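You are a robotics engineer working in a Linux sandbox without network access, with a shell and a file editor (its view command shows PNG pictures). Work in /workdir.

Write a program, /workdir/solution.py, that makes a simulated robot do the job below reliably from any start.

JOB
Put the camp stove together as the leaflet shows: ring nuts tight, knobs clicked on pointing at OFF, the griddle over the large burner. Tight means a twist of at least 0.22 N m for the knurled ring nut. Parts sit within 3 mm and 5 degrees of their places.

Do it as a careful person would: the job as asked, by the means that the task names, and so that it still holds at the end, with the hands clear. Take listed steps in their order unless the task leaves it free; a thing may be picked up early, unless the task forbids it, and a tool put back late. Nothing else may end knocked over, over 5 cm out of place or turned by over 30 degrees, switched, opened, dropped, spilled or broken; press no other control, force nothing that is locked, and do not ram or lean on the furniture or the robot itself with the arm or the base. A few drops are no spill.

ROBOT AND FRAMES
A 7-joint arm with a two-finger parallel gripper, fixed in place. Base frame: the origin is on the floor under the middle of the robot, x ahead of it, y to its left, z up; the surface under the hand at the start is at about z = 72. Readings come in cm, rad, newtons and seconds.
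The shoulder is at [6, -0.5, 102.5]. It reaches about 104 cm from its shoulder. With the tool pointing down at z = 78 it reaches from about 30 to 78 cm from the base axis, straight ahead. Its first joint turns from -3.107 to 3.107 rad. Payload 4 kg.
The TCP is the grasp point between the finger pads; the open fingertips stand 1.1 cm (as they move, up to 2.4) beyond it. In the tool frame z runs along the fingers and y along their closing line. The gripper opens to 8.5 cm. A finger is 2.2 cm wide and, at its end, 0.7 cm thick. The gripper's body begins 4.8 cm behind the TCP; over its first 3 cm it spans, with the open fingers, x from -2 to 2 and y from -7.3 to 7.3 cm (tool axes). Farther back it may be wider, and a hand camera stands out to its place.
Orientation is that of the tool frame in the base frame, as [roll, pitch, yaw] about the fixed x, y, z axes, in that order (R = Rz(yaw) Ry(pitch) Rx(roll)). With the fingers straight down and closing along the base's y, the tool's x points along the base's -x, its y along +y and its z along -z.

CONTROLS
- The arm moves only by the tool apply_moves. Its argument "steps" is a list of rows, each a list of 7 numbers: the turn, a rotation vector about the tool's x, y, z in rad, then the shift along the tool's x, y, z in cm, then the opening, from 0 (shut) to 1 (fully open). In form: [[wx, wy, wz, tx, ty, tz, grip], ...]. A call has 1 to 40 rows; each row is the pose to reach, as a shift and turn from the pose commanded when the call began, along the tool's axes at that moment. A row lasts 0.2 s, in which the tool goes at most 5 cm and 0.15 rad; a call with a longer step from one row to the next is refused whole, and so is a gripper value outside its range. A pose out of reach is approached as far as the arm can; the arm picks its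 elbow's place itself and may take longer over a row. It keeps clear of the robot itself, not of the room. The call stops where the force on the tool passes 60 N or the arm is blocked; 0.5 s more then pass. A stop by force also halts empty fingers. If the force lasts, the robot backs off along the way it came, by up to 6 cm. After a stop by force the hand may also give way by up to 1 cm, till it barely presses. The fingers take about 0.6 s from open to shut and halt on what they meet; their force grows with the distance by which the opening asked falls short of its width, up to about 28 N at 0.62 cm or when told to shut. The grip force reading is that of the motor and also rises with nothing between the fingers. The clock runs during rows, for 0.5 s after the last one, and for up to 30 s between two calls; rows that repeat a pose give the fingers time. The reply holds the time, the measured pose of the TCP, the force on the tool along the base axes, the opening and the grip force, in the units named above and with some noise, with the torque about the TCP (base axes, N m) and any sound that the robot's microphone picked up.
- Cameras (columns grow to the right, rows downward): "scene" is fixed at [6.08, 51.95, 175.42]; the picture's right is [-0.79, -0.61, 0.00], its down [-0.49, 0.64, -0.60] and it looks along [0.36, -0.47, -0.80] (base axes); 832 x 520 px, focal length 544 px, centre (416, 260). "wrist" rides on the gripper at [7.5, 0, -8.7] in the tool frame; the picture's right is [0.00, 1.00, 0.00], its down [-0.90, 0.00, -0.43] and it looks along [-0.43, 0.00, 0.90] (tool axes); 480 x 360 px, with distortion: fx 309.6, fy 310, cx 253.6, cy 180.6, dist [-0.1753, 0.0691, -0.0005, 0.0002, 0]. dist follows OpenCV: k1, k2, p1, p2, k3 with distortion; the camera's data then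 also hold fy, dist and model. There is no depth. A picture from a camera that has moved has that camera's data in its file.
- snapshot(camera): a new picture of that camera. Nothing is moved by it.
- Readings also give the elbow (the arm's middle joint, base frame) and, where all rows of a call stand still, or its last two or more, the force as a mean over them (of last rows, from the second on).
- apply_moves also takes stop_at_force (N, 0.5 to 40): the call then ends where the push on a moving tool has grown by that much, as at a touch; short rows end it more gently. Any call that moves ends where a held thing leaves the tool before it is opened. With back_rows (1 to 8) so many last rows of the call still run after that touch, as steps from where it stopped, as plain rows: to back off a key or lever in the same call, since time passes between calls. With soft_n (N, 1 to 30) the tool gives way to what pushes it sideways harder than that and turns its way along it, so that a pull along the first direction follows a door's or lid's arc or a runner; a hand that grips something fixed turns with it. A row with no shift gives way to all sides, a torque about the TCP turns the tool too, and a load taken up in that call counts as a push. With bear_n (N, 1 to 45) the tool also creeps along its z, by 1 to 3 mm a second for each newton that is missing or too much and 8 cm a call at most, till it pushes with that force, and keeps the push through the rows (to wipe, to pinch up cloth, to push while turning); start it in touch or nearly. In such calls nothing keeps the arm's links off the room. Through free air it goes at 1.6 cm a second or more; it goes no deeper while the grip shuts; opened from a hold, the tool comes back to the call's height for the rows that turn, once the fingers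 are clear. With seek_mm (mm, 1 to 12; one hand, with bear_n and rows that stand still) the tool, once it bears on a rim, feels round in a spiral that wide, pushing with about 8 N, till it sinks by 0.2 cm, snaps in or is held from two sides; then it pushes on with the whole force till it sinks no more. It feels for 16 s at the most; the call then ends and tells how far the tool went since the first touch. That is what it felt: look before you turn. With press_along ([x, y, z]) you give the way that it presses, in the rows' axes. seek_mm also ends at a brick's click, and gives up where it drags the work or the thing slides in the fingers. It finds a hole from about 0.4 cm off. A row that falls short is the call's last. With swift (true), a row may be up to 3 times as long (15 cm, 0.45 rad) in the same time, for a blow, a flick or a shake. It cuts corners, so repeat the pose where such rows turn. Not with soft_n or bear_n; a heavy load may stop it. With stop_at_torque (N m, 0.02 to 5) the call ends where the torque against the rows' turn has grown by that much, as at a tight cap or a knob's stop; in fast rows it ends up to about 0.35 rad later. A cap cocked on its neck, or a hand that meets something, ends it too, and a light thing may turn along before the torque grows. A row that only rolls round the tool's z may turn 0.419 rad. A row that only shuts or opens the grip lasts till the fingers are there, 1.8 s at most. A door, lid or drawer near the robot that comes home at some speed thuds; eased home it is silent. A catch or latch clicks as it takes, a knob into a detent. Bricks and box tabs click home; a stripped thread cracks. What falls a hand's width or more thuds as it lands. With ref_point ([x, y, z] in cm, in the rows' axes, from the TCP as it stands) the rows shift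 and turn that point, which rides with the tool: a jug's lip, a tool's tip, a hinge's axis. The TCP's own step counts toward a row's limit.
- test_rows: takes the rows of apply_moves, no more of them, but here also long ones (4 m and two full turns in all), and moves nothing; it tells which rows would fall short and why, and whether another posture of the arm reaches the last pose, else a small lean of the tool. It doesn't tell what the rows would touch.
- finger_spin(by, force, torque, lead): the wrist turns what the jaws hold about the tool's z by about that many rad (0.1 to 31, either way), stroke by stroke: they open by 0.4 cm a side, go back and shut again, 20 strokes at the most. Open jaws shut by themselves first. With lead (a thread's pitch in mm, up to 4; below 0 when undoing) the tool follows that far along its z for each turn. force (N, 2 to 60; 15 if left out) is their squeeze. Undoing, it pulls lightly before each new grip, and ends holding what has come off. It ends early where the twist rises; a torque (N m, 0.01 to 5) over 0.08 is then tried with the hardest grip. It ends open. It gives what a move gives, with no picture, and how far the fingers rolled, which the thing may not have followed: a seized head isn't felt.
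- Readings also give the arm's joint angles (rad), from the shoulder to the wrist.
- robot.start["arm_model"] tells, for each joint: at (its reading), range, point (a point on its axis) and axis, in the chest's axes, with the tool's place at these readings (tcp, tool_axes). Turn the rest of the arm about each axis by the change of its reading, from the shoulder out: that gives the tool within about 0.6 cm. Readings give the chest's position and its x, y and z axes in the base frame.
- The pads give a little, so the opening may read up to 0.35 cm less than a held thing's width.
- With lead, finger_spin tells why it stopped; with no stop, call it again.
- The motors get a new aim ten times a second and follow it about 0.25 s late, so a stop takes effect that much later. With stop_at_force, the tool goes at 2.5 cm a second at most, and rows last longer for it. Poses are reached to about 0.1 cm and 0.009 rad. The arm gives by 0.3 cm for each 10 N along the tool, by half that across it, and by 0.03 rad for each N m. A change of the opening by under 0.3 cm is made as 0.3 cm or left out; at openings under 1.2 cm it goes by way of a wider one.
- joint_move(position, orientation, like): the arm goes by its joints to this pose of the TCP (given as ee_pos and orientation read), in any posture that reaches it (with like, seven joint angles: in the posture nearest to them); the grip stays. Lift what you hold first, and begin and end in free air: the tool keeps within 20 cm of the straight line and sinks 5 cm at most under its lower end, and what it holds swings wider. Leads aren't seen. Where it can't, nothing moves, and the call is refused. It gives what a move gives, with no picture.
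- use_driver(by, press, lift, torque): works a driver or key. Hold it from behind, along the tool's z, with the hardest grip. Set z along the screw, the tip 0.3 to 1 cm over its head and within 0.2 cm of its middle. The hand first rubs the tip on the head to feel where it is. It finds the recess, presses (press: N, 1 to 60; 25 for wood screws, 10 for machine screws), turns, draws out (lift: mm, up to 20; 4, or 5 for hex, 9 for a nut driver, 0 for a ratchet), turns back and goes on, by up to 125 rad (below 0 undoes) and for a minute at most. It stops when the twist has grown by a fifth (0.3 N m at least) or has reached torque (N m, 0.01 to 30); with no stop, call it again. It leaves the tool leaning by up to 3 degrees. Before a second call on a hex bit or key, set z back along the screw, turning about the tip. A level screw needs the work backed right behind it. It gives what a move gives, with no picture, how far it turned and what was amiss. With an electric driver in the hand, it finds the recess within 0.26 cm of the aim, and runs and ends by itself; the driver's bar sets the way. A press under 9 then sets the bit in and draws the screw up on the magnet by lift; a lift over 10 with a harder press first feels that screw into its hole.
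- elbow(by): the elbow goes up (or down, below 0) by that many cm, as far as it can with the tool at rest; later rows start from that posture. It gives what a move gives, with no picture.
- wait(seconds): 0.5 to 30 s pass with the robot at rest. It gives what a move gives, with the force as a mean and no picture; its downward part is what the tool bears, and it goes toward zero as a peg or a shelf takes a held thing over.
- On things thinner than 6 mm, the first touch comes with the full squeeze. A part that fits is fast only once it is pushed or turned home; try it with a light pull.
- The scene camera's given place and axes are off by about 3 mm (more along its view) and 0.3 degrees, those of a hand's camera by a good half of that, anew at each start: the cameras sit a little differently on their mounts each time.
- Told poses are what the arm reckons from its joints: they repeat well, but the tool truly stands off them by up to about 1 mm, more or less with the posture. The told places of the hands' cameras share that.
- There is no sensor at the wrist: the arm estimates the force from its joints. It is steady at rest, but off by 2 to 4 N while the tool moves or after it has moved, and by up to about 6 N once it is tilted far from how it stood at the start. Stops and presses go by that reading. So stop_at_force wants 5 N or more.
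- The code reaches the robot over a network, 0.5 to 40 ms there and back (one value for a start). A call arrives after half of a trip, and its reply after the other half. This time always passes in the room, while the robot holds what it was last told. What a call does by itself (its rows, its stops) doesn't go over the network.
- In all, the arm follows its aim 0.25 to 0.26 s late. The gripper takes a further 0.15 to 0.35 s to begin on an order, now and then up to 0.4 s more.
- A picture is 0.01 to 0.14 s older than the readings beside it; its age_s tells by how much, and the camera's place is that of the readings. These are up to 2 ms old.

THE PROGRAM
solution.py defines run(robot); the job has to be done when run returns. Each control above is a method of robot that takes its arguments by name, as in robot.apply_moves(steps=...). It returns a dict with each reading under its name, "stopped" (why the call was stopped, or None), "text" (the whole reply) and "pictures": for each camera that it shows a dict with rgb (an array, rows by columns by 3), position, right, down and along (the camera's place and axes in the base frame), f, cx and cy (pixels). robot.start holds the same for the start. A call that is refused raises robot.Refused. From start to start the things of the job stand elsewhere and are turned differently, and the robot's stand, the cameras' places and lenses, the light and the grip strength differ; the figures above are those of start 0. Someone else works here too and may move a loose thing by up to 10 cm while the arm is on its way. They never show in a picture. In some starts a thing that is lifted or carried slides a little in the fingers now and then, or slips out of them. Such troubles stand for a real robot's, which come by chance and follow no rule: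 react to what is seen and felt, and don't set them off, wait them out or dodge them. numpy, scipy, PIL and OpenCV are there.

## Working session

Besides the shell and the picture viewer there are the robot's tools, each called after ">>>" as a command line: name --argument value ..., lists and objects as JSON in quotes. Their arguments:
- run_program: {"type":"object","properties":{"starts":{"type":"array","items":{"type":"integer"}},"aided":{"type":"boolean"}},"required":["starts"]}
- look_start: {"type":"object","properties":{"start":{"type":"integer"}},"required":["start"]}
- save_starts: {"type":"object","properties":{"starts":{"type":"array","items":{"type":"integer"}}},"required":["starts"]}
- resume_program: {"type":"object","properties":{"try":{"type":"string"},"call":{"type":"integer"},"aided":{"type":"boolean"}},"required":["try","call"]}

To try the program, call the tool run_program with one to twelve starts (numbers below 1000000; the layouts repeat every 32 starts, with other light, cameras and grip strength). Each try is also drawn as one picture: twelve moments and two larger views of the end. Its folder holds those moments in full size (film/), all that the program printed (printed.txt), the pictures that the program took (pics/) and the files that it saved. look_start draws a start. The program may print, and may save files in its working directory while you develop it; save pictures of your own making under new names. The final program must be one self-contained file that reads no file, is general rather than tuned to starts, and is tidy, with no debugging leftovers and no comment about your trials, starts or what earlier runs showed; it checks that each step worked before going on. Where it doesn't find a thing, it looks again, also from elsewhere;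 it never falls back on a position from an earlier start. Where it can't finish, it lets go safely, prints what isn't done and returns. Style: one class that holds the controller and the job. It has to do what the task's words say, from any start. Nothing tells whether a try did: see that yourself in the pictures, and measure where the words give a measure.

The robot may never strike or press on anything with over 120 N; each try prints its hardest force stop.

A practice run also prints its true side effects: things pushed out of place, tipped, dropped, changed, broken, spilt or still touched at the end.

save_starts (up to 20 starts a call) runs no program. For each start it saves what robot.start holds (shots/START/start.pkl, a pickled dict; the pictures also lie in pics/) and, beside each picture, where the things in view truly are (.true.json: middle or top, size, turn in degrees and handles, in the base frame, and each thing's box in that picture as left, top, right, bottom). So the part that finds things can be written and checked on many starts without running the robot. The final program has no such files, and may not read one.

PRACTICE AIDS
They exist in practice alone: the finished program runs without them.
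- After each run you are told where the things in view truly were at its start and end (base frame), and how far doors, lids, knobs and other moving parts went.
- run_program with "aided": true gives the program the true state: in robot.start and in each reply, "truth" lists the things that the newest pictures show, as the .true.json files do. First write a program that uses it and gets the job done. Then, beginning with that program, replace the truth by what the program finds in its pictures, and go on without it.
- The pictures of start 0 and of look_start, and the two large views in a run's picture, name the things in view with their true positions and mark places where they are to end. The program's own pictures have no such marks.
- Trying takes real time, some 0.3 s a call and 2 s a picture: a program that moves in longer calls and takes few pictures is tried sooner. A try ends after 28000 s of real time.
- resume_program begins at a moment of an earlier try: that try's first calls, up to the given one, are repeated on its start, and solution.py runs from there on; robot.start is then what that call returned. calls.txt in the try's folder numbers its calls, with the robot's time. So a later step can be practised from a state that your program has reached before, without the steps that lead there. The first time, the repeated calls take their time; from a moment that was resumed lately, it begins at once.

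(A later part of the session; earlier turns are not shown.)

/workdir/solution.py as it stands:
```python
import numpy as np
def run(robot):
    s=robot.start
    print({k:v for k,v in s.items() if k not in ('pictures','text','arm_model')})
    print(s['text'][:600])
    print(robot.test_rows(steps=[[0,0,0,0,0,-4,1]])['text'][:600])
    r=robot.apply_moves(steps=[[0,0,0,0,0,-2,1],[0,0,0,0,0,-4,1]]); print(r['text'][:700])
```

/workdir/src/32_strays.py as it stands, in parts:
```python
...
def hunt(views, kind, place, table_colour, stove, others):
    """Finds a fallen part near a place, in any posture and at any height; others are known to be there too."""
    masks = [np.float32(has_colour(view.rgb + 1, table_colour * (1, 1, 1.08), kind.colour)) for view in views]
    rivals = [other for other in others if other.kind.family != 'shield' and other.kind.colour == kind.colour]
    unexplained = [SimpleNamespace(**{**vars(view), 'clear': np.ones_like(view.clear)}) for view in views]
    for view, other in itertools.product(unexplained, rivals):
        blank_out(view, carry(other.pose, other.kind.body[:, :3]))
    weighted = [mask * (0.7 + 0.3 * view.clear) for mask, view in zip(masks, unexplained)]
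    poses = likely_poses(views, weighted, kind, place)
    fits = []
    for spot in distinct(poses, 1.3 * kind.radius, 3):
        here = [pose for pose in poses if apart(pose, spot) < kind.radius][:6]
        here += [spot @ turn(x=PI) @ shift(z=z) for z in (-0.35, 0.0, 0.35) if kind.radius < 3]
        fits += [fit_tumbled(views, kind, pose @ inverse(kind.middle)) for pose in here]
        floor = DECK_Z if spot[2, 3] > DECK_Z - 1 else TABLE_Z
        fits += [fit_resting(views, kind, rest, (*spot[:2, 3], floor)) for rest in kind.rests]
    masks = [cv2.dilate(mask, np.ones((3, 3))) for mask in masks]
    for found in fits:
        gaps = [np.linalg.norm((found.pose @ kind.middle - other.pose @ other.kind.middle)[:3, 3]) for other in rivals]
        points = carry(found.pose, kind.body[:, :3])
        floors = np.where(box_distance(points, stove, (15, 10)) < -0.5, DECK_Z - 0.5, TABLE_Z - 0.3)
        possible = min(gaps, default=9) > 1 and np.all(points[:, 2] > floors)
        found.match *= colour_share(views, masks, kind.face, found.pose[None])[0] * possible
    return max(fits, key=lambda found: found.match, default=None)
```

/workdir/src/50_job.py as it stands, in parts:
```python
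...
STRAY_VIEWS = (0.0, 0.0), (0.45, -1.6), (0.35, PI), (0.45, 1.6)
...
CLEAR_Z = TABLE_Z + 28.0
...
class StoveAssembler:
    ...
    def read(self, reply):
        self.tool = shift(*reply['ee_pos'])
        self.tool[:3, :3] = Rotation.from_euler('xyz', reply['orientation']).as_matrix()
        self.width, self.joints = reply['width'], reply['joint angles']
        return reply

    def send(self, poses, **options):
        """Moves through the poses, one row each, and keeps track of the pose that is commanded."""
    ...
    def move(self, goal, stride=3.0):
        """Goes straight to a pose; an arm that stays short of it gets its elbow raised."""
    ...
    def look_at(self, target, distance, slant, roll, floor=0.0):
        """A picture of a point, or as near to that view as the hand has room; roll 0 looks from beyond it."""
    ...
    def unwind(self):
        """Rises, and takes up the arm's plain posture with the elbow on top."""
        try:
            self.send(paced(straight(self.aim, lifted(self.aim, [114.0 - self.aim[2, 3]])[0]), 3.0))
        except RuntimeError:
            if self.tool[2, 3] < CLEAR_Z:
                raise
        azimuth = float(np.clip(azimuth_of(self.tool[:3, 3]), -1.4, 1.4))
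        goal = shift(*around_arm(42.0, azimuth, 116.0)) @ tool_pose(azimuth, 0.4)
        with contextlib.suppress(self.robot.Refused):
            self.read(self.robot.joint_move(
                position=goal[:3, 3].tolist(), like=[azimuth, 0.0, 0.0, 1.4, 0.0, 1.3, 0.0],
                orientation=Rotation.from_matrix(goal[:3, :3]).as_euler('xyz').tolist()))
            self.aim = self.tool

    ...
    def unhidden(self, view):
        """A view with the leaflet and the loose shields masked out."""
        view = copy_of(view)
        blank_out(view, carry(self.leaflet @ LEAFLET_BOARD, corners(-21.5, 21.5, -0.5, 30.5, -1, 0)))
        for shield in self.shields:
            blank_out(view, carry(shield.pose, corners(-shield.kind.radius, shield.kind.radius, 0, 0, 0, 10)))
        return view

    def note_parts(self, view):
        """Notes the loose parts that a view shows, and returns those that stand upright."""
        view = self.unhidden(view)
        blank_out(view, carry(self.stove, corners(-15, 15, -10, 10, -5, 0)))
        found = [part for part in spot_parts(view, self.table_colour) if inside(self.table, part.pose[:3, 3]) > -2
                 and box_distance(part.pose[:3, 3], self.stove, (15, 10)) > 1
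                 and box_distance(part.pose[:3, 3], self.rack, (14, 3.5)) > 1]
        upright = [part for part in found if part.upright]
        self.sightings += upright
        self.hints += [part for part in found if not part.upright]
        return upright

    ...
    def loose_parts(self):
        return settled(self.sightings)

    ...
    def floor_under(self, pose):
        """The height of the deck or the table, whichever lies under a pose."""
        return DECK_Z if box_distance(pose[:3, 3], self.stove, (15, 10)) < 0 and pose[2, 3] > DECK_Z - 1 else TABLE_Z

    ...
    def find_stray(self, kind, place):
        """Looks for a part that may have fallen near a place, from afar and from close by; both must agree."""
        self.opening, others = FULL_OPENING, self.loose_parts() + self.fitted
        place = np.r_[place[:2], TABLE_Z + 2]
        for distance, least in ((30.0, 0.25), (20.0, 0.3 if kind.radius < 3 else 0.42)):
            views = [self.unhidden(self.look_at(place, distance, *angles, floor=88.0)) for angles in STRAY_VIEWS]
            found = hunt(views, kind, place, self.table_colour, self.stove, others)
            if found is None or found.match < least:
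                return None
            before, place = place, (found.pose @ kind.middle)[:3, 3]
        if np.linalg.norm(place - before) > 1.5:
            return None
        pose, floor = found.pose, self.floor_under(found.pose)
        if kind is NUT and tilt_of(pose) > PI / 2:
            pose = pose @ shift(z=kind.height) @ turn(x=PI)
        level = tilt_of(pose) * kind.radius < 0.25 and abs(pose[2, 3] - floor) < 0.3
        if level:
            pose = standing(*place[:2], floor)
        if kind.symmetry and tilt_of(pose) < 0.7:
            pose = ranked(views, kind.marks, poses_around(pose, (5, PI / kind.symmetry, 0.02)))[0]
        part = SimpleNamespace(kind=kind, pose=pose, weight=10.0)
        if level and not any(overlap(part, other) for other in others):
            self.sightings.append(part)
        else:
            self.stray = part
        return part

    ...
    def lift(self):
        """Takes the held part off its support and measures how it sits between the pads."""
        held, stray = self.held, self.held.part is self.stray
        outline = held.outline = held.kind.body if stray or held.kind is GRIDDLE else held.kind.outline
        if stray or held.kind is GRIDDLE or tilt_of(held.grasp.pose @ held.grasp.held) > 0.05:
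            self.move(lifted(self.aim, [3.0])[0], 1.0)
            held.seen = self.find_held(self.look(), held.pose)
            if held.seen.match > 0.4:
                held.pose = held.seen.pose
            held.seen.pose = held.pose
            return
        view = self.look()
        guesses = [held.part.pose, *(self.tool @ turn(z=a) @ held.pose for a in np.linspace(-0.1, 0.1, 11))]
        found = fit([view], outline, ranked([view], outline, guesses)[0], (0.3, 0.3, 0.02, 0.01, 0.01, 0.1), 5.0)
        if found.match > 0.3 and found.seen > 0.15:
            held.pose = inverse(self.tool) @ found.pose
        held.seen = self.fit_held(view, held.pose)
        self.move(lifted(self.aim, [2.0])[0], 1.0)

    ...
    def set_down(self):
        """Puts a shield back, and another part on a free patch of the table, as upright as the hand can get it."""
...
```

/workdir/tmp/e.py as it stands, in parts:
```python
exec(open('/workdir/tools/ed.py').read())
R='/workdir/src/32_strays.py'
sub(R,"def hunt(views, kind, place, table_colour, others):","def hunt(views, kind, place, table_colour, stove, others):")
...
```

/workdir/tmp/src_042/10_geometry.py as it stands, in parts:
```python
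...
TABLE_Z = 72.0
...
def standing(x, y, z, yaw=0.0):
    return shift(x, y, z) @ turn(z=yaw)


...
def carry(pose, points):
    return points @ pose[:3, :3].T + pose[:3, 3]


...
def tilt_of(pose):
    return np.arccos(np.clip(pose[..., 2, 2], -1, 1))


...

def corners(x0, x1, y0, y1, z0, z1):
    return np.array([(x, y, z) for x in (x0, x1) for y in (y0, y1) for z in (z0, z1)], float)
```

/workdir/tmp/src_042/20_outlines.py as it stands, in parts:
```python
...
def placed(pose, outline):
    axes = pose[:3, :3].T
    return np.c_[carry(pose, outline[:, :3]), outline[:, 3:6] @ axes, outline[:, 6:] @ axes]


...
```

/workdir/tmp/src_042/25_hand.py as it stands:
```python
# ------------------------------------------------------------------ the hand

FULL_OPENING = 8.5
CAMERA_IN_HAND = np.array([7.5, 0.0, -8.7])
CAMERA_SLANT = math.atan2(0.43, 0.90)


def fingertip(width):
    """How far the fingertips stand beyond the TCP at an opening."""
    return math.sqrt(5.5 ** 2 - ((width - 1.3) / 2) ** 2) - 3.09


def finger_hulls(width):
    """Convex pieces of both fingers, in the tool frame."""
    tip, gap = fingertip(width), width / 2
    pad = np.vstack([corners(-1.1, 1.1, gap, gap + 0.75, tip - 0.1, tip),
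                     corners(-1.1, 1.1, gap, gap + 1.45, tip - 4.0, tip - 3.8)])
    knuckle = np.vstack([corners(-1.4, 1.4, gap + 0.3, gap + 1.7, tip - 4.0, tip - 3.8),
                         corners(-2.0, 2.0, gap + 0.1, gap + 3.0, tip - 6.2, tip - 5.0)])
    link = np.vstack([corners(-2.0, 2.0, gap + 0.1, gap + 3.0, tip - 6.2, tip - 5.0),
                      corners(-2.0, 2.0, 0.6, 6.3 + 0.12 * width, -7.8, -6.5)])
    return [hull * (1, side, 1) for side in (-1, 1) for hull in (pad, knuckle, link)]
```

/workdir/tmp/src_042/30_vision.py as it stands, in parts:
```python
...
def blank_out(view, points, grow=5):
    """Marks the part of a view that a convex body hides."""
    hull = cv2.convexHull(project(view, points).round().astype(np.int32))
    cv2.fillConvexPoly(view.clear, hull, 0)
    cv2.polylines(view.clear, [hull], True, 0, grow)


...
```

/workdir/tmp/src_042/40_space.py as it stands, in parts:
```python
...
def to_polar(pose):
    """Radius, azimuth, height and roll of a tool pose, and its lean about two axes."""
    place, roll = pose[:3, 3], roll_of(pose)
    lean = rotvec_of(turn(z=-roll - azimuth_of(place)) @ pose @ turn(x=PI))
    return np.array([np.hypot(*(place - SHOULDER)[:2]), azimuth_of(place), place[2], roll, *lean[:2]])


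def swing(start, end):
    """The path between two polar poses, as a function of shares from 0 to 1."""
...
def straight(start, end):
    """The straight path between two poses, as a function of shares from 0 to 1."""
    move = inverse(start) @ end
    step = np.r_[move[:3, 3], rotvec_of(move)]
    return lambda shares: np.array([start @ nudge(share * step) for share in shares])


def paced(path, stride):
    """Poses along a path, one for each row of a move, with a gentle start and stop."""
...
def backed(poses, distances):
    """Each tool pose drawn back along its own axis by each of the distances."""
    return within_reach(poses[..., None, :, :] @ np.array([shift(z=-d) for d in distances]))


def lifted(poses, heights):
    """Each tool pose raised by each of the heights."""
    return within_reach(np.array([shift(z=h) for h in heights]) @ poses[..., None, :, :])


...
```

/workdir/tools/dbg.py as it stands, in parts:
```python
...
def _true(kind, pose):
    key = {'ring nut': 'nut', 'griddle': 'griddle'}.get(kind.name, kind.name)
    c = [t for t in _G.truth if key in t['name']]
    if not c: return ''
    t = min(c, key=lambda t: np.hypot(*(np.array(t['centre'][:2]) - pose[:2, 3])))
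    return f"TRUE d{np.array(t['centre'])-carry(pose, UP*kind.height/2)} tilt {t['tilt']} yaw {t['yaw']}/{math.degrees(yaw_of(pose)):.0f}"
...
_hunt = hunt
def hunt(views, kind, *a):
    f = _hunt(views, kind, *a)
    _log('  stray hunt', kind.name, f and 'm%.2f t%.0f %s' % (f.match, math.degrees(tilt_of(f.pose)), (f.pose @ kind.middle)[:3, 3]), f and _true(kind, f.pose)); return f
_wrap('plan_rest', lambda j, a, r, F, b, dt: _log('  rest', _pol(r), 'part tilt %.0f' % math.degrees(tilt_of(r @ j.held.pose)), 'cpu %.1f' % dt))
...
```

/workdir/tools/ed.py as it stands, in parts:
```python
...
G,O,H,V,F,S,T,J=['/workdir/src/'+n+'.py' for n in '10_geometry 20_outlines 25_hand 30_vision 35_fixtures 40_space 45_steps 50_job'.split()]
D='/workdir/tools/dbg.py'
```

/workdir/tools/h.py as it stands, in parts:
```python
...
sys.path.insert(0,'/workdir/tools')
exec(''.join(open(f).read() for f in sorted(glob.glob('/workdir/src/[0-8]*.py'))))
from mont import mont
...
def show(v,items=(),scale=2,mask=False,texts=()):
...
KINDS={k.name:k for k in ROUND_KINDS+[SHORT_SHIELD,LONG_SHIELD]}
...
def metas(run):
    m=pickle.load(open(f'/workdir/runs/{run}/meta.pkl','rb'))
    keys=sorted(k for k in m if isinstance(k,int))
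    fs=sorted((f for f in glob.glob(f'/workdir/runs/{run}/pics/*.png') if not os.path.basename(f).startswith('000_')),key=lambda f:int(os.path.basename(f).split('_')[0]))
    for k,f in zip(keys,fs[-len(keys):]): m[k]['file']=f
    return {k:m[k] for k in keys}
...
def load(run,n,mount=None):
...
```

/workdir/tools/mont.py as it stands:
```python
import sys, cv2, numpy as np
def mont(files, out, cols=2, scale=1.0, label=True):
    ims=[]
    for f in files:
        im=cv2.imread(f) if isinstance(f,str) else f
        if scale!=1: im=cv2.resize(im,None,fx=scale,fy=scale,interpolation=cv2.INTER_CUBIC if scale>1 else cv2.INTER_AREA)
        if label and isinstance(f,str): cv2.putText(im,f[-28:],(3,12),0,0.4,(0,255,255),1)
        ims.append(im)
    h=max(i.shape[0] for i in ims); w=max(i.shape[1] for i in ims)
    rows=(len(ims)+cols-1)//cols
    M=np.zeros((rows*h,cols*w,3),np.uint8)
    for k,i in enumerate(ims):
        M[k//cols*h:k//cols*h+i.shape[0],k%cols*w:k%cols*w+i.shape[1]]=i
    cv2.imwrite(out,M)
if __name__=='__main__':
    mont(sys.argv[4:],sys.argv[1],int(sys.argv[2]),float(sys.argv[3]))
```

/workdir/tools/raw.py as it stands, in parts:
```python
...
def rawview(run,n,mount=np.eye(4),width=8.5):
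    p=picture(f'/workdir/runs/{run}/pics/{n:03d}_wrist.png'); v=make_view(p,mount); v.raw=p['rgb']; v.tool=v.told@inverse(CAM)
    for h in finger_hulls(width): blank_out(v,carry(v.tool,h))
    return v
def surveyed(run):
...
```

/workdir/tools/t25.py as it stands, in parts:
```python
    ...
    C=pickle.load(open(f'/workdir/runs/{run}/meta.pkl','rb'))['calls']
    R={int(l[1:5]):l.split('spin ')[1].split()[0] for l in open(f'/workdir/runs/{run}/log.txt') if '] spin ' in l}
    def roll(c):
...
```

```bash
cd /workdir; python3 - <<'E'
import glob,pickle,numpy as np,collections
Q=[];W=[]
for f in glob.glob('runs/0[2-4]*/meta.pkl'):
    try: m=pickle.load(open(f,'rb'))
    except Exception: continue
    for c in m.get('calls',[]):
        if c[5] is not None: Q.append(c[5]); W.append((f[5:17],c[0],c[2]))
Q=np.array(Q); print(len(Q))
for lo in np.arange(0,3.2,0.2):
    s=(np.abs(Q[:,6])>=lo)&(np.abs(Q[:,6])<lo+.2)
    if s.any(): print('%.1f'%lo,s.sum(),np.sort(Q[s,5])[-6:])
for i in np.where((np.abs(Q[:,6])>2.2)&(Q[:,5]>1.66))[0][:25]: print(W[i],Q[i])
E
grep -h "fell short" runs/0[2-4]*/log.txt | cut -c1-120 | head -20
```

```text
33160
0.0 6518 [1.92  1.92  1.95  1.962 2.049 2.054]
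0.2 5722 [1.909 1.929 1.977 2.051 2.053 2.053]
0.4 4857 [1.934 1.951 1.983 2.002 2.054 2.056]
0.6 2468 [1.888 1.888 1.986 2.047 2.051 2.053]
0.8 2060 [1.876 1.89  1.901 1.92  1.974 2.051]
1.0 1795 [1.676 1.689 1.698 1.712 1.799 1.841]
1.2 1687 [1.794 1.794 1.803 1.803 1.805 1.84 ]
1.4 2047 [1.735 1.761 1.787 1.796 1.833 1.976]
1.6 2102 [1.787 1.787 1.787 1.789 1.798 1.798]
1.8 1223 [1.84  1.84  1.84  1.84  1.841 1.841]
2.0 852 [1.906 1.913 1.916 1.929 1.96  2.002]
2.2 722 [1.758 1.778 1.78  1.803 1.859 1.859]
2.4 531 [1.758 1.806 1.813 1.84  1.843 1.904]
2.6 370 [1.778 1.92  1.92  1.92  1.922 1.922]
2.8 130 [1.353 1.382 1.386 1.485 1.742 1.742]
3.0 76 [1.897 1.897 1.901 1.902 1.902 1.902]
('042_start179', 1, 'survey/unwind') [-0.099  0.466  0.663  1.019 -0.284  1.738 -2.482]
('027_start10/', 1, 'survey/unwind') [-0.583  0.379 -1.124  1.3    0.34   1.663  2.663]
('025_start12/', 1, 'survey/unwind') [-2.505 -0.616 -1.485  1.278 -0.644  1.859 -2.311]
('029_start148', 1, 'survey/unwind') [-0.347  0.562 -0.955  0.997  0.459  1.773  2.716]
('022_start134', 1, 'survey/unwind') [-0.394  0.414 -1.1    1.255  0.372  1.679  2.517]
('042_start174', 1, 'survey/unwind') [ 0.414  0.461 -0.302  0.979  0.133  1.716  2.478]
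('029_start155', 1, 'survey/unwind') [ 0.323  0.435  0.817  1.108 -0.316  1.717 -2.742]
('023_start139', 385, 'find/measure_shield/look_at') [ 0.815  0.977 -0.679  0.574  0.555  1.689  2.255]
('025_start2/m', 558, 'pick') [ 1.895  1.368 -0.935  1.447  1.696  1.922 -2.691]
('025_start2/m', 559, 'pick') [ 1.895  1.367 -0.934  1.443  1.696  1.92  -2.688]
('025_start2/m', 560, 'pick') [ 1.897  1.368 -0.934  1.442  1.696  1.922 -2.688]
('025_start2/m', 561, 'pick') [ 1.897  1.368 -0.934  1.442  1.696  1.92  -2.688]
('025_start2/m', 562, 'pick') [ 1.897  1.368 -0.934  1.442  1.696  1.92  -2.688]
('026_start3/m', 1, 'survey/unwind') [ 0.117  0.435 -0.609  1.075  0.244  1.7    2.492]
('022_start132', 400, 'find/find_again/look_at') [ 1.194  0.89   0.565  0.562 -0.12   1.735 -2.393]
('022_start132', 410, 'find/find_again/look_at') [ 1.203  0.885  0.59   0.586 -0.136  1.717 -2.386]
('026_start6/m', 1, 'survey/unwind') [-0.443  0.454  0.375  0.986 -0.162  1.726 -2.382]
('033_start203', 1, 'survey/unwind') [-0.747  0.658 -1.663  1.299  0.682  1.84   2.416]
('033_start204', 365, 'find_shield/look_at') [ 1.216  0.988  0.421  0.513 -0.033  1.669 -2.445]
('043_start189', 1, 'survey/unwind') [-0.41   0.393 -1.096  1.276  0.351  1.67   2.525]
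('036_start3/m', 1, 'survey/unwind') [ 0.119  0.435 -0.609  1.073  0.244  1.7    2.492]
('043_start190', 1, 'survey/unwind') [-0.609  0.382 -1.134  1.3    0.347  1.667  2.681]
('024_start4/m', 1, 'survey/unwind') [-0.485  0.382 -1.051  1.271  0.333  1.665  2.642]
('024_start12/', 1, 'survey/unwind') [-2.505 -0.616 -1.485  1.278 -0.644  1.859 -2.311]
('037_start166', 1, 'survey/unwind') [-0.003  0.506 -0.702  0.991  0.323  1.74   2.566]
[ 243  737.4] MISHAP in put_on/lower : the arm fell short of a pose | []
[ 303  985.4] MISHAP in pick : the arm fell short of a pose | ['m0.49 s1.00 [0.04 0.09 0.  ] [0. 0. 0.]', 'm0.46 s1.00 [
[ 303  985.4] DROP FAILED small burner cup 100 the arm fell short of a pose
[ 309  990.3] MISHAP in pick : the arm fell short of a pose | []
[ 316  997.2] MISHAP in pick : the arm fell short of a pose | []
[ 323 1004.7] MISHAP in pick : the arm fell short of a pose | []
[ 416 1173.9] MISHAP in pick : the arm fell short of a pose | []
[ 416 1173.9] DROP FAILED large burner top 170 the arm fell short of a pose
[ 562 1515.2] MISHAP in pick : the arm fell short of a pose | []
[ 562 1515.2] DROP FAILED knob 170 the arm fell short of a pose
[ 133  634.3] MISHAP in put_on/tighten : the arm fell short of a pose | []
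[ 503 1235.4] MISHAP in put_on/sits_at/measure_shield/look_at : the arm fell short of a pose | []
[ 101  191.6] MISHAP in put_on : the arm fell short of a pose | ['m0.93 s0.86 [ 9.22 40.83 75.78] [ 0.3 -0.9 44.2]', 'm0
[  65  150.0] MISHAP in put_on/snap_on : the arm fell short of a pose | ['m0.67 s0.84 [-27.31 -36.17  75.52] [-0.  -0.1 
[ 149  300.1] MISHAP in put_on/snap_on : the arm fell short of a pose | ['m0.65 s0.88 [14.19 41.09 75.46] [ 3.6  3.5 43.
```

```bash
cd /workdir; cat > tools/c4.py <<'E'
exec(open('/workdir/tools/raw.py').read())
run='045_start202'; j=surveyed(run); k=CUPS[1]
others=[p for p in j.loose_parts() if p.kind.family in ('ring','top','knob','support','griddle')]
views=[j.unhidden(rawview(run,n,j.mount)) for n in (271,274,276,278)]
f=hunt(views,k,np.array([60,34,74.]),j.table_colour,j.stove,others)
mont([show(v,[placed(f.pose,k.body),placed(j.leaflet,LEAFLET)],1.4,True) for v in views],'/workdir/tmp/a.png',2,1)
E
python3 tools/c4.py; cat tools/t34.py | head -50
```

```text
exec(open('/workdir/tools/h.py').read())
ims=[]
for run,ns,place in (('036_start3',(340,342,344,346),(55.2,-48,74)),('036_start3',(508,510,512,514),(77.3,-6.4,74))):
    ks=[max(k for k in metas(run) if k<=n) for n in ns]
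    V=[load(run,n) for n in ks]; j=V[-1].job; kind=CUPS[1]; U=[j.unhidden(v) for v in V]
    f=hunt(U,kind,np.array(place),j.table_colour,j.loose_parts())
    g=fit_tumbled(U,kind,f.pose)
    masks=[cv2.dilate(np.float32(has_colour(v.rgb+1,j.table_colour*(1,1,1.08),'silver')),np.ones((3,3))) for v in U]
    print(f.match,g.match,g.seen,colour_share(U,masks,kind.face,f.pose[None]))
    for v in V:
        im=show(v,[placed(f.pose,kind.body)],5); u=(project(v,(f.pose@kind.middle)[:3,3])*5).astype(int)
        ims.append(im[max(u[1]-180,0):u[1]+180,max(u[0]-180,0):u[0]+180])
mont(ims,'/workdir/tmp/a.png',4,1)
```

View /workdir/tmp/a.png

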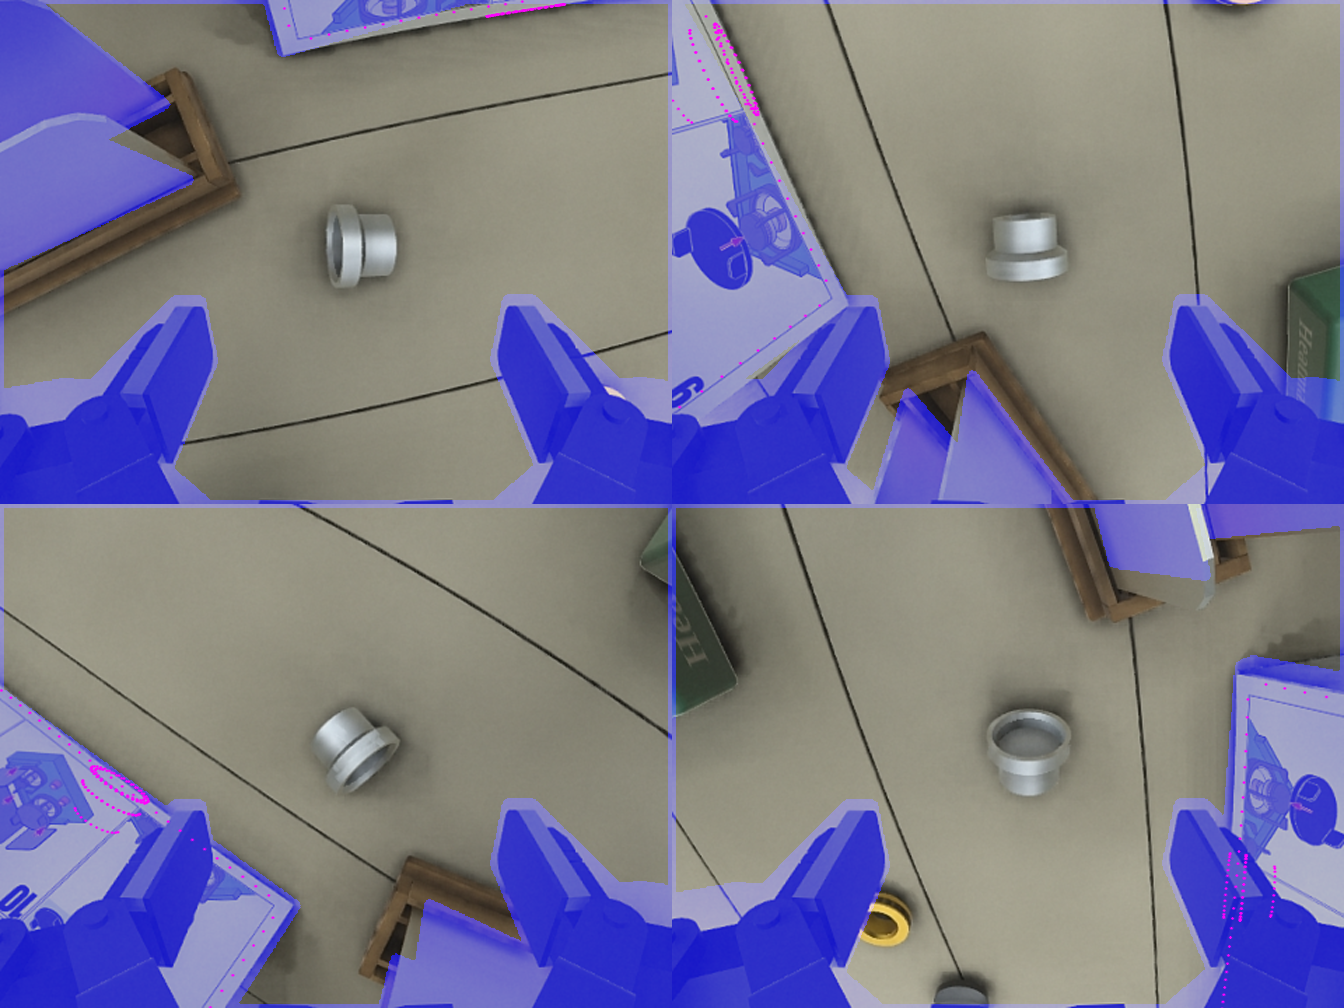

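```bash
cd /workdir; cp -r src tmp/src_045; python3 - <<'E'
def edit(p,pairs):
    p='/workdir/src/'+p; s=open(p).read()
    for a,b in pairs:
        assert s.count(a)==1,a
        s=s.replace(a,b)
    open(p,'w').write(s)
edit('10_geometry.py',[("""def corners(x0, x1, y0, y1, z0, z1):
    return np.array([(x, y, z) for x in (x0, x1) for y in (y0, y1) for z in (z0, z1)], float)
""","""def box_points(x0, x1, y0, y1, z0, z1, count=2):
    \"\"\"A grid of points that fills a box; with a count of 2, its corners.\"\"\"
    return np.array(list(itertools.product(*np.linspace((x0, y0, z0), (x1, y1, z1), count).T)))
""")])
p='/workdir/src/25_hand.py'; s=open(p).read().replace('corners(','box_points('); open(p,'w').write(s)
edit('32_strays.py',[("""    \"\"\"Finds a fallen part near a place, in any posture and at any height; others are known to be there too.\"\"\"
""","""    \"\"\"Fits for a fallen part near a place, in any posture and at any height; others are known to be there too.\"\"\"
"""),
("""        gaps = [np.linalg.norm((found.pose @ kind.middle - other.pose @ other.kind.middle)[:3, 3]) for other in rivals]
""","""        found.place = (found.pose @ kind.middle)[:3, 3]
        gaps = [np.linalg.norm(found.place - (other.pose @ other.kind.middle)[:3, 3]) for other in rivals]
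"""),
("    return max(fits, key=lambda found: found.match, default=None)\n","    return fits\n")])
edit('50_job.py',[
("corners(-21.5, 21.5, -0.5, 30.5, -1, 0)","box_points(-22, 22, -1, 31, -1, 0, 12)"),
("""            blank_out(view, carry(shield.pose, corners(-shield.kind.radius, shield.kind.radius, 0, 0, 0, 10)))
""","""            blank_out(view, carry(shield.pose, box_points(-shield.kind.radius, shield.kind.radius, 0, 0, 0, 10, 6)))
"""),
("corners(-15, 15, -10, 10, -5, 0)","box_points(-15, 15, -10, 10, -5, 0, 8)"),
("""        place = np.r_[place[:2], TABLE_Z + 2]
        for distance, least in ((30.0, 0.25), (20.0, 0.3 if kind.radius < 3 else 0.42)):
            views = [self.unhidden(self.look_at(place, distance, *angles, floor=88.0)) for angles in STRAY_VIEWS]
            found = hunt(views, kind, place, self.table_colour, self.stove, others)
            if found is None or found.match < least:
                return None
            before, place = place, (found.pose @ kind.middle)[:3, 3]
        if np.linalg.norm(place - before) > 1.5:
            return None
        pose, floor = found.pose, self.floor_under(found.pose)
""","""        place, rounds = np.r_[place[:2], TABLE_Z + 2], []
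        for distance, least in ((30.0, 0.25), (20.0, 0.3 if kind.radius < 3 else 0.42)):
            views = [self.unhidden(self.look_at(place, distance, *angles, floor=88.0)) for angles in STRAY_VIEWS]
            fits = hunt(views, kind, place, self.table_colour, self.stove, others)
            rounds.append([found for found in fits if found.match > least])
            if not rounds[-1]:
                return None
            place = max(fits, key=lambda found: found.match).place
        pairs = [(far, close) for far, close in itertools.product(*rounds) if math.dist(far.place, close.place) < 1.5]
        if not pairs:
            return None
        _, found = max(pairs, key=lambda pair: pair[0].match + pair[1].match)
        pose, floor = found.pose, self.floor_under(found.pose)
"""),
("pose = standing(*place[:2], floor)","pose = standing(*found.place[:2], floor)"),
("""        \"\"\"Rises, and takes up the arm's plain posture with the elbow on top.\"\"\"
        try:
            self.send(paced(straight(self.aim, lifted(self.aim, [114.0 - self.aim[2, 3]])[0]), 3.0))
""","""        \"\"\"Rises with the fingers coming upright, and takes up the arm's plain posture with the elbow on top.\"\"\"
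        radius, azimuth, _, roll, _, _ = start = to_polar(self.aim)
        try:
            self.send(paced(swing(start, np.array([radius, azimuth, 114.0, roll, 0.0, 0.0])), 3.0))
"""),
("""            self.move(lifted(self.aim, [3.0])[0], 1.0)
            self.set_down()
            return
""","""            self.send(lifted(self.aim, np.arange(1, 7) * 0.5))
            self.set_down()
            return
"""),
("""        if self.tool[2, 3] < CLEAR_Z:
            self.move(backed(self.aim, [4.0])[0], 2.0)
""","""        if self.tool[2, 3] < CLEAR_Z:
            try:
                self.move(backed(self.aim, [4.0])[0], 2.0)
            except RuntimeError:
                self.unwind()
"""),
])
p='/workdir/tools/dbg.py'; s=open(p).read()
s=s.replace("    f = _hunt(views, kind, *a)\n","    fs = _hunt(views, kind, *a); f = max(fs, key=lambda f: f.match, default=None)\n").replace("f and _true(kind, f.pose)); return f","f and _true(kind, f.pose)); return fs")
open(p,'w').write(s)
E
grep -n "corners" src/*.py; sed -n '/^def finger_hulls/,$p' src/25_hand.py; sed -n '40,60p' tools/h.py; grep -c "stray hunt" runs/0*/log.txt | grep -v ":0" | tr '\n' ' ' | sed 's/runs\///g; s/\/log.txt//g'
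```

```text
src/10_geometry.py:84:    """A grid of points that fills a box; with a count of 2, its corners."""
src/45_steps.py:19:    """A grasp whose fingertips end at a point of the part, their lower corners at most spare below it."""
src/50_job.py:119:        corners = max(routes, key=lambda route: route[0])[1]
src/50_job.py:120:        poses = [pose for a, b in zip(corners, corners[1:]) if np.abs(a - b).max() > 1e-3
def finger_hulls(width):
    """Convex pieces of both fingers, in the tool frame."""
    tip, gap = fingertip(width), width / 2
    pad = np.vstack([box_points(-1.1, 1.1, gap, gap + 0.75, tip - 0.1, tip),
                     box_points(-1.1, 1.1, gap, gap + 1.45, tip - 4.0, tip - 3.8)])
    knuckle = np.vstack([box_points(-1.4, 1.4, gap + 0.3, gap + 1.7, tip - 4.0, tip - 3.8),
                         box_points(-2.0, 2.0, gap + 0.1, gap + 3.0, tip - 6.2, tip - 5.0)])
    link = np.vstack([box_points(-2.0, 2.0, gap + 0.1, gap + 3.0, tip - 6.2, tip - 5.0),
                      box_points(-2.0, 2.0, 0.6, 6.3 + 0.12 * width, -7.8, -6.5)])
    return [hull * (1, side, 1) for side in (-1, 1) for hull in (pad, knuckle, link)]


    wrist='dist' in pic
    v=make_view(pic,(m['mount'] if mount is None else mount) if wrist else np.eye(4)); v.raw=pic['rgb']; v.tool=m['tool']; v.m=m; v.n=n; v.pic=pic
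    if wrist:
        for h in finger_hulls(m['width']): blank_out(v,carry(v.tool,h))
    v.job=StoveAssembler(Fake())
    if m['state']: vars(v.job).update(_U(_io.BytesIO(m['state'])).load())
    return v
def label(im,t):
    im=np.ascontiguousarray(im); cv2.putText(im,t,(4,16),0,.55,(0,255,255),1); return im
025_start12:34 025_start13:32 025_start15:20 025_start2:18 026_start11:2 026_start14:4 026_start16:6 026_start6:2 026_start7:4 027_start17:22 027_start18:4 028_start1:4 028_start17:2 028_start18:8 028_start20:4 029_start147:6 029_start148:6 029_start149:2 029_start153:4 029_start154:2 029_start155:9 029_start156:1 033_start156:24 033_start2004:2 033_start2020:2 033_start2041:2 034_start156:1 036_start156:12 036_start3:28 037_start160:4 037_start162:2 037_start163:2 037_start164:2 038_start167:4 039_start167:4 041_start158:6 041_start165:4 041_start167:4 042_start170:2 042_start171:6 042_start176:2 042_start177:4 042_start179:4 043_start186:2 043_start188:12 043_start192:2 
```

```bash
cd /workdir; cat > tools/c5.py <<'E'
exec(open('/workdir/tools/h.py').read())
import re
for run in sys.argv[1:]:
    M=metas(run); keys=list(M); H=[]
    for l in open(f'/workdir/runs/{run}/log.txt'):
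        m=re.match(r'\[\s*(\d+).*stray hunt (.*?) (m\d\.\d+ t\d+ \[.*?\]|None)(.*)',l)
        if m: H.append((int(m[1]),m[2],m[3],m[4]))
    i=0
    while i<len(H)-1:
        ks=[[k for k in keys if k<=h[0]][-4:] for h in H[i:i+2]]
        if keys.index(ks[1][0])!=keys.index(ks[0][-1])+1 or M[ks[1][0]]['tool'][2,3]>M[ks[0][0]]['tool'][2,3]-4: i+=1; continue
        V=[load(run,n) for n in ks[0]+ks[1]]; j=V[0].job; it=iter(V); j.look_at=lambda *a,**k: next(it)
        v=V[0]; place=v.pose[:3,3]+v.pose[:3,2]*(v.pose[2,3]-74)/-v.pose[2,2]
        kind=KINDS[H[i][1]]; p=j.find_stray(kind,place)
        print(run,H[i][0],kind.name,'|',H[i][2],H[i+1][2],'| new',p and ('t%.0f'%math.degrees(tilt_of(p.pose)),(p.pose@kind.middle)[:3,3]),H[i+1][3][:45],flush=True)
        i+=2
E
(python3 tools/c5.py 033_start156 033_start2004 033_start2020 033_start2041 036_start156 037_start160 037_start162 037_start163 037_start164 041_start158 042_start170 > tmp/c5a.txt 2>&1 &) ; python3 tools/c5.py 036_start3 042_start171 042_start176 042_start177 042_start179 043_start186 043_start188 043_start192 > tmp/c5b.txt 2>&1; sleep 45; cat tmp/c5a.txt tmp/c5b.txt | sed 's/array//; s/  */ /g' | cut -c1-200
```

```text
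033_start156 103 ring nut | m0.79 t0 [ 24.72 -37.72 72.42] m0.78 t0 [ 24.7 -37.72 72.62] | new ('t0', ([ 24.69, -37.72, 72.55])) TRUE d[-11. 10.42 -0.12] tilt 0 yaw -123
033_start156 134 ring nut | m0.81 t178 [ 24.74 -37.9 72.41] m0.80 t0 [ 24.72 -37.89 72.55] | new ('t0', ([ 24.72, -37.89, 72.55])) TRUE d[-11.02 10.59 -0.05] tilt 0 yaw -123
033_start156 308 small burner top | m0.80 t179 [ 10.25 -41.73 72.41] m0.70 t179 [ 10.24 -41.7 72.63] | new ('t179', ([ 10.24, -41.7 , 72.63])) TRUE d[ 0.06 0. -0.03] tilt 180 yaw 117.0
033_start156 336 small burner top | m0.76 t179 [ 3.85 -41.26 72.49] m0.73 t179 [ 3.87 -41.26 72.67] | new ('t179', ([ 3.88, -41.25, 72.67])) TRUE d[ 0.03 0.06 -0.07] tilt 180 yaw 118.0
033_start156 370 small burner top | m0.61 t0 [ 17.61 -43.92 72.65] m0.65 t0 [ 17.61 -43.95 72.65] | new ('t0', ([ 17.61, -43.95, 72.65])) TRUE d[-0.01 0.05 -0.05] tilt 0 yaw -49.0/0
033_start156 418 pan support | m0.63 t0 [ 81.29 -16.88 72.78] m0.56 t0 [ 81.26 -16.85 72.78] | new ('t0', ([ 81.27, -16.85, 72.78])) TRUE d[0.04 0.05 0. ] tilt 0 yaw -121.0/0
033_start156 501 knob | m0.57 t96 [55.39 -6.51 73.26] m0.50 t96 [55.41 -6.48 73.49] | new ('t94', ([55.43, -6.45, 73.28])) 
033_start156 568 knob | m0.52 t96 [55.53 -6.88 73.49] m0.51 t96 [55.52 -6.94 73.49] | new ('t96', ([55.52, -6.94, 73.49])) 
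033_start156 616 knob | m0.54 t96 [55.37 -6.64 73.49] m0.52 t96 [55.36 -6.77 73.49] | new ('t96', ([55.36, -6.77, 73.49])) 
033_start156 661 knob | m0.51 t96 [55.16 -7.25 73.49] m0.51 t97 [55.18 -7.35 73.32] | new ('t96', ([55.15, -7.28, 73.49])) 
033_start156 771 knob | m0.51 t96 [ 24.82 -40.09 73.49] m0.55 t93 [ 24.42 -40.29 73.64] | new ('t87', ([ 24.36, -40.31, 73.84])) 
033_start156 805 knob | m0.64 t5 [ 20.8 -41.54 72.94] m0.66 t0 [ 20.83 -41.52 73.02] | new ('t0', ([ 20.83, -41.52, 73.02])) 
033_start2004 226 small burner cup | m0.74 t0 [54. -1.04 73.25] m0.80 t0 [54.02 -1.03 73.25] | new ('t0', ([54.02, -1.03, 73.25])) TRUE d[-0.12 -0.07 -0.05] tilt 0 yaw -136.0/
033_start2020 100 ring nut | m0.85 t0 [49.82 19.64 72.55] m0.84 t180 [49.78 19.63 72.55] | new ('t0', ([49.78, 19.63, 72.55])) TRUE d[-0.18 -0.03 -0.05] tilt 0 yaw 79.0/0
033_start2041 201 small flame ring | m0.73 t0 [63.98 20.91 72.75] m0.74 t0 [63.96 20.9 72.75] | new ('t0', ([63.96, 20.9 , 72.75])) TRUE d[ 0.04 -0. -0.05] tilt 0 yaw -42.0/0
036_start156 65 knob | m0.59 t3 [64.35 11.43 73.13] m0.70 t0 [64.34 11.45 73.02] | new ('t0', ([64.34, 11.45, 73.02])) 
036_start156 135 knob | m0.69 t0 [65.1 3.75 73.02] m0.62 t0 [65.08 3.78 73.02] | new ('t0', ([65.08, 3.78, 73.02])) 
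036_start156 187 ring nut | m0.86 t0 [ 38.29 -40.09 72.55] m0.84 t0 [ 38.28 -40.11 72.55] | new ('t0', ([ 38.28, -40.11, 72.55])) TRUE d[-24.58 12.81 -0.05] tilt 0 yaw -123
036_start156 220 small burner cup | m0.51 t78 [ 31.8 -49.92 73.74] m0.53 t76 [ 31.74 -49.95 73.75] | new ('t76', ([ 31.74, -49.95, 73.76])) TRUE d[ 0.06 0.05 -0.05] tilt 75 yaw 3.0/-2
036_start156 257 small burner cup | m0.55 t76 [ 32.19 -48.54 73.69] m0.53 t76 [ 32.18 -48.49 73.83] | new ('t76', ([ 32.19, -48.51, 73.81])) TRUE d[ 0.02 -0.01 -0.13] tilt 75 yaw 81.0/4
036_start156 292 small burner cup | m0.85 t0 [ 29.51 -51.02 73.25] m0.87 t0 [ 29.55 -51.02 73.25] | new ('t0', ([ 29.55, -51.02, 73.25])) TRUE d[ 0.05 0.02 -0.05] tilt 0 yaw -42.0/0
037_start160 243 small burner top | m0.73 t176 [ 46.98 -34.25 72.65] m0.64 t179 [ 46.94 -34.24 72.57] | new ('t180', ([ 46.94, -34.24, 72.57])) 
037_start160 277 small burner top | m0.62 t0 [ 45.28 -34.85 72.65] m0.63 t0 [ 45.32 -34.83 72.65] | new ('t0', ([ 45.32, -34.83, 72.65])) 
037_start162 225 large burner top | m0.74 t0 [ 8.44 60.74 72.65] m0.69 t0 [ 8.42 60.76 72.65] | new ('t0', ([ 8.42, 60.76, 72.65])) 
037_start163 274 pan support | m0.61 t0 [60.17 28.98 72.88] m0.60 t0 [60.16 28.98 72.78] | new ('t0', ([60.17, 28.98, 72.78])) 
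037_start164 260 pan support | m0.53 t0 [56.74 64.05 72.84] m0.55 t0 [56.76 64.1 72.78] | new ('t0', ([56.76, 64.1 , 72.78])) 
041_start158 117 knob | m0.53 t4 [36.38 25.9 78.36] m0.53 t5 [36.44 25.98 78.3 ] | new ('t0', ([36.42, 26.01, 78.02])) 
041_start158 166 knob | m0.51 t4 [36.28 25.9 78.36] m0.55 t4 [36.28 25.89 78.41] | new ('t4', ([36.27, 25.89, 78.39])) 
041_start158 201 knob | m0.57 t4 [50.78 17.76 73.11] m0.64 t0 [50.78 17.81 73.02] | new ('t0', ([50.78, 17.81, 73.02])) 
042_start170 289 pan support | m0.52 t0 [29.51 61.32 72.76] m0.47 t1 [29.51 61.43 72.92] | new ('t0', ([29.51, 61.43, 72.78])) 
036_start3 70 knob | m0.57 t96 [53.14 37.06 73.49] m0.54 t96 [53.13 37.03 73.38] | new ('t96', ([53.14, 37.03, 73.38])) 
036_start3 103 knob | m0.59 t90 [60.99 40.47 73.43] m0.58 t90 [60.97 40.46 73.44] | new ('t90', ([60.97, 40.46, 73.44])) 
036_start3 134 knob | m0.69 t0 [61.07 47.11 73.02] m0.73 t0 [61.08 47.11 73.02] | new ('t0', ([61.08, 47.11, 73.02])) 
036_start3 184 knob | m0.57 t96 [ 45.4 -46.39 73.49] m0.51 t96 [ 45.41 -46.36 73.49] | new ('t95', ([ 45.4 , -46.37, 73.43])) 
036_start3 216 knob | m0.58 t94 [ 42.18 -47.56 73.34] m0.61 t95 [ 42.23 -47.51 73.47] | new ('t95', ([ 42.24, -47.52, 73.47])) 
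036_start3 251 knob | m0.63 t4 [ 42.65 -47.1 73.21] m0.72 t0 [ 42.65 -47.12 73.02] | new ('t0', ([ 42.65, -47.12, 73.02])) 
036_start3 304 ring nut | m0.85 t0 [ 46.9 -43.31 72.55] m0.85 t180 [ 46.89 -43.32 72.55] | new ('t0', ([ 46.89, -43.32, 72.55])) TRUE d[-5.49 28.02 -0.05] tilt 0 yaw 28.0/0
036_start3 338 small burner cup | m0.45 t73 [ 55.1 -47.89 73.72] m0.36 t73 [ 55.06 -47.86 73.72] | new ('t73', ([ 55.09, -47.88, 73.72])) TRUE d[ 0.14 -0.14 -0.02] tilt 75 yaw 166.0/
036_start3 399 small burner cup | m0.44 t73 [ 55.07 -47.85 73.72] m0.34 t73 [ 55.28 -47.95 73.72] | new ('t73', ([ 55.19, -47.9 , 73.72])) TRUE d[-0.08 -0.05 -0.02] tilt 75 yaw 166.0/
036_start3 416 small burner cup | m0.26 t65 [25.47 48.97 76.24] None | new None None
036_start3 436 small burner cup | m0.56 t73 [ 55.04 -47.87 73.72] m0.37 t73 [ 55.11 -47.86 73.72] | new ('t73', ([ 55.14, -47.87, 73.72])) TRUE d[ 0.09 -0.14 -0.02] tilt 75 yaw 166.0/
036_start3 475 small burner cup | m0.41 t73 [ 55.08 -47.91 73.72] m0.49 t76 [ 55.09 -47.96 73.78] | new ('t73', ([ 55.24, -47.94, 73.72])) TRUE d[ 0.11 -0.04 -0.08] tilt 75 yaw 166.0/
036_start3 506 small burner cup | m0.44 t76 [77.18 -6.43 73.83] m0.41 t73 [77.13 -6.47 73.72] | new ('t76', ([77.2 , -6.47, 73.73])) TRUE d[ 0.17 0.07 -0.02] tilt 75 yaw -108.0
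042_start171 64 drip bowl | m0.89 t0 [67.84 23.75 72.7 ] m0.90 t0 [67.83 23.75 72.7 ] | new ('t0', ([67.83, 23.75, 72.7 ])) 
042_start171 102 drip bowl | m0.91 t0 [36.35 45.28 77.7 ] m0.90 t0 [36.36 45.25 77.7 ] | new ('t0', ([36.36, 45.25, 77.7 ])) 
042_start171 162 drip bowl | m0.95 t0 [61.06 23.03 72.7 ] m0.96 t0 [61.08 23.01 72.7 ] | new ('t0', ([61.08, 23.01, 72.7 ])) 
042_start176 320 knob | m0.59 t4 [ 7.06 53.71 73.23] m0.70 t0 [ 7.04 53.73 73.02] | new ('t0', ([ 7.03, 53.73, 73.02])) 
042_start177 213 small flame ring | m0.85 t0 [52.97 22.69 72.75] m0.81 t0 [52.98 22.69 72.75] | new ('t0', ([52.98, 22.69, 72.75])) 
042_start177 305 pan support | m0.51 t0 [27.15 44.4 77.78] m0.47 t0 [27.15 44.4 77.78] | new ('t0', ([27.15, 44.4 , 77.78])) 
042_start179 264 small burner top | m0.73 t176 [ 56.28 -12.61 72.65] m0.75 t180 [ 56.3 -12.64 72.59] | new ('t180', ([ 56.3 , -12.64, 72.58])) 
042_start179 300 small burner top | m0.66 t0 [ 56.86 -14.63 72.65] m0.69 t0 [ 56.88 -14.66 72.65] | new ('t0', ([ 56.88, -14.66, 72.65])) 
043_start186 209 small flame ring | m0.80 t0 [66.91 18.46 72.75] m0.75 t0 [66.89 18.46 72.75] | new ('t0', ([66.89, 18.46, 72.75])) 
043_start188 86 drip bowl | m0.89 t0 [ 16.84 -57.09 72.7 ] m0.87 t0 [ 16.81 -57.08 72.7 ] | new ('t0', ([ 16.81, -57.08, 72.7 ])) 
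043_start188 329 pan support | m0.68 t0 [ 63.96 -15.42 72.78] m0.65 t0 [ 63.97 -15.41 72.78] | new ('t0', ([ 63.97, -15.41, 72.78])) 
043_start188 397 knob | m0.61 t180 [ 26.39 -36.5 73.13] m0.55 t179 [ 26.38 -36.51 73.16] | new ('t180', ([ 26.38, -36.5 , 73.16])) 
043_start188 433 knob | m0.56 t95 [ 19.41 -40.23 73.26] m0.55 t96 [ 19.41 -40.23 73.2 ] | new ('t96', ([ 19.41, -40.23, 73.19])) 
043_start188 467 knob | m0.66 t0 [ 20.59 -42.46 73.02] m0.71 t0 [ 20.6 -42.43 73.02] | new ('t0', ([ 20.6 , -42.43, 73.02])) 
043_start192 389 griddle | m0.70 t0 [43.86 22.73 72.5 ] m0.73 t0 [43.86 22.72 72.5 ] | new ('t0', ([43.86, 22.72, 72.5 ])) 
```

```bash
cd /workdir && ls && ls src tools && wc -l src/*.py && cat tools/build.py
```

```text
pics
runs
shots
solution.py
src
start0
tmp
tools
src:
10_geometry.py
20_outlines.py
25_hand.py
30_vision.py
32_strays.py
35_fixtures.py
40_space.py
45_steps.py
50_job.py

tools:
base.py
build.py
c1.py
c2.py
c3.py
c4.py
c5.py
cal1.py
data.py
dbg.py
ed.py
ex1.py
ex2.py
ex3.py
ex4.py
ex5.py
ex6.py
geo.py
h.py
handbox.py
k1.py
lay.py
m.py
map.py
meas1.py
meas2.py
meas3.py
mont.py
q.py
q2.py
r1.py
r2.py
r3.py
raw.py
s.py
t1.py
t10.py
t11.py
t12.py
t13.py
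t14.py
t15.py
t16.py
t17.py
t18.py
t19.py
t2.py
t20.py
t21.py
t22.py
t23.py
t24.py
t25.py
t26.py
t27.py
t28.py
t29.py
t3.py
t30.py
t31.py
t32.py
t33.py
t34.py
t35.py
t4.py
t40.py
t41.py
t42.py
t5.py
t6.py
t7.py
t8.py
t9.py
u.py
v.py
x_data.py
x_drop.py
x_e2e.py
x_face.py
x_flip.py
x_knob.py
x_knob2.py
x_knob3.py
x_knob4.py
x_probe.py
x_shield.py
x_shield2.py
x_sup.py
z.py
   87 src/10_geometry.py
  153 src/20_outlines.py
   24 src/25_hand.py
  256 src/30_vision.py
   88 src/32_strays.py
   90 src/35_fixtures.py
  215 src/40_space.py
  128 src/45_steps.py
  802 src/50_job.py
 1843 total
"""build.py [final | dbg | resume RUN STEP]"""
import sys, glob, pickle, base64
src=''.join(open(f).read() for f in sorted(glob.glob('/workdir/src/[0-8]*.py')))
mode=sys.argv[1] if len(sys.argv)>1 else 'dbg'
if mode!='final':
    dbg=open('/workdir/tools/dbg.py').read()
    if mode=='resume':
        n,state=pickle.load(open(f'/workdir/runs/{sys.argv[2]}/meta.pkl','rb'))['step'+sys.argv[3]]
        dbg=dbg.replace('_RESUME = None',f'_RESUME = ({n}, {base64.b64encode(state)!r}, {int(sys.argv[4]) if sys.argv[4:] else 99})'); print('resume at call',n)
    import os
    src+=dbg+(open(os.environ['X']).read() if os.environ.get('X') else '')
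compile(src,'solution.py','exec')
open('/workdir/solution.py','w').write(src)
```

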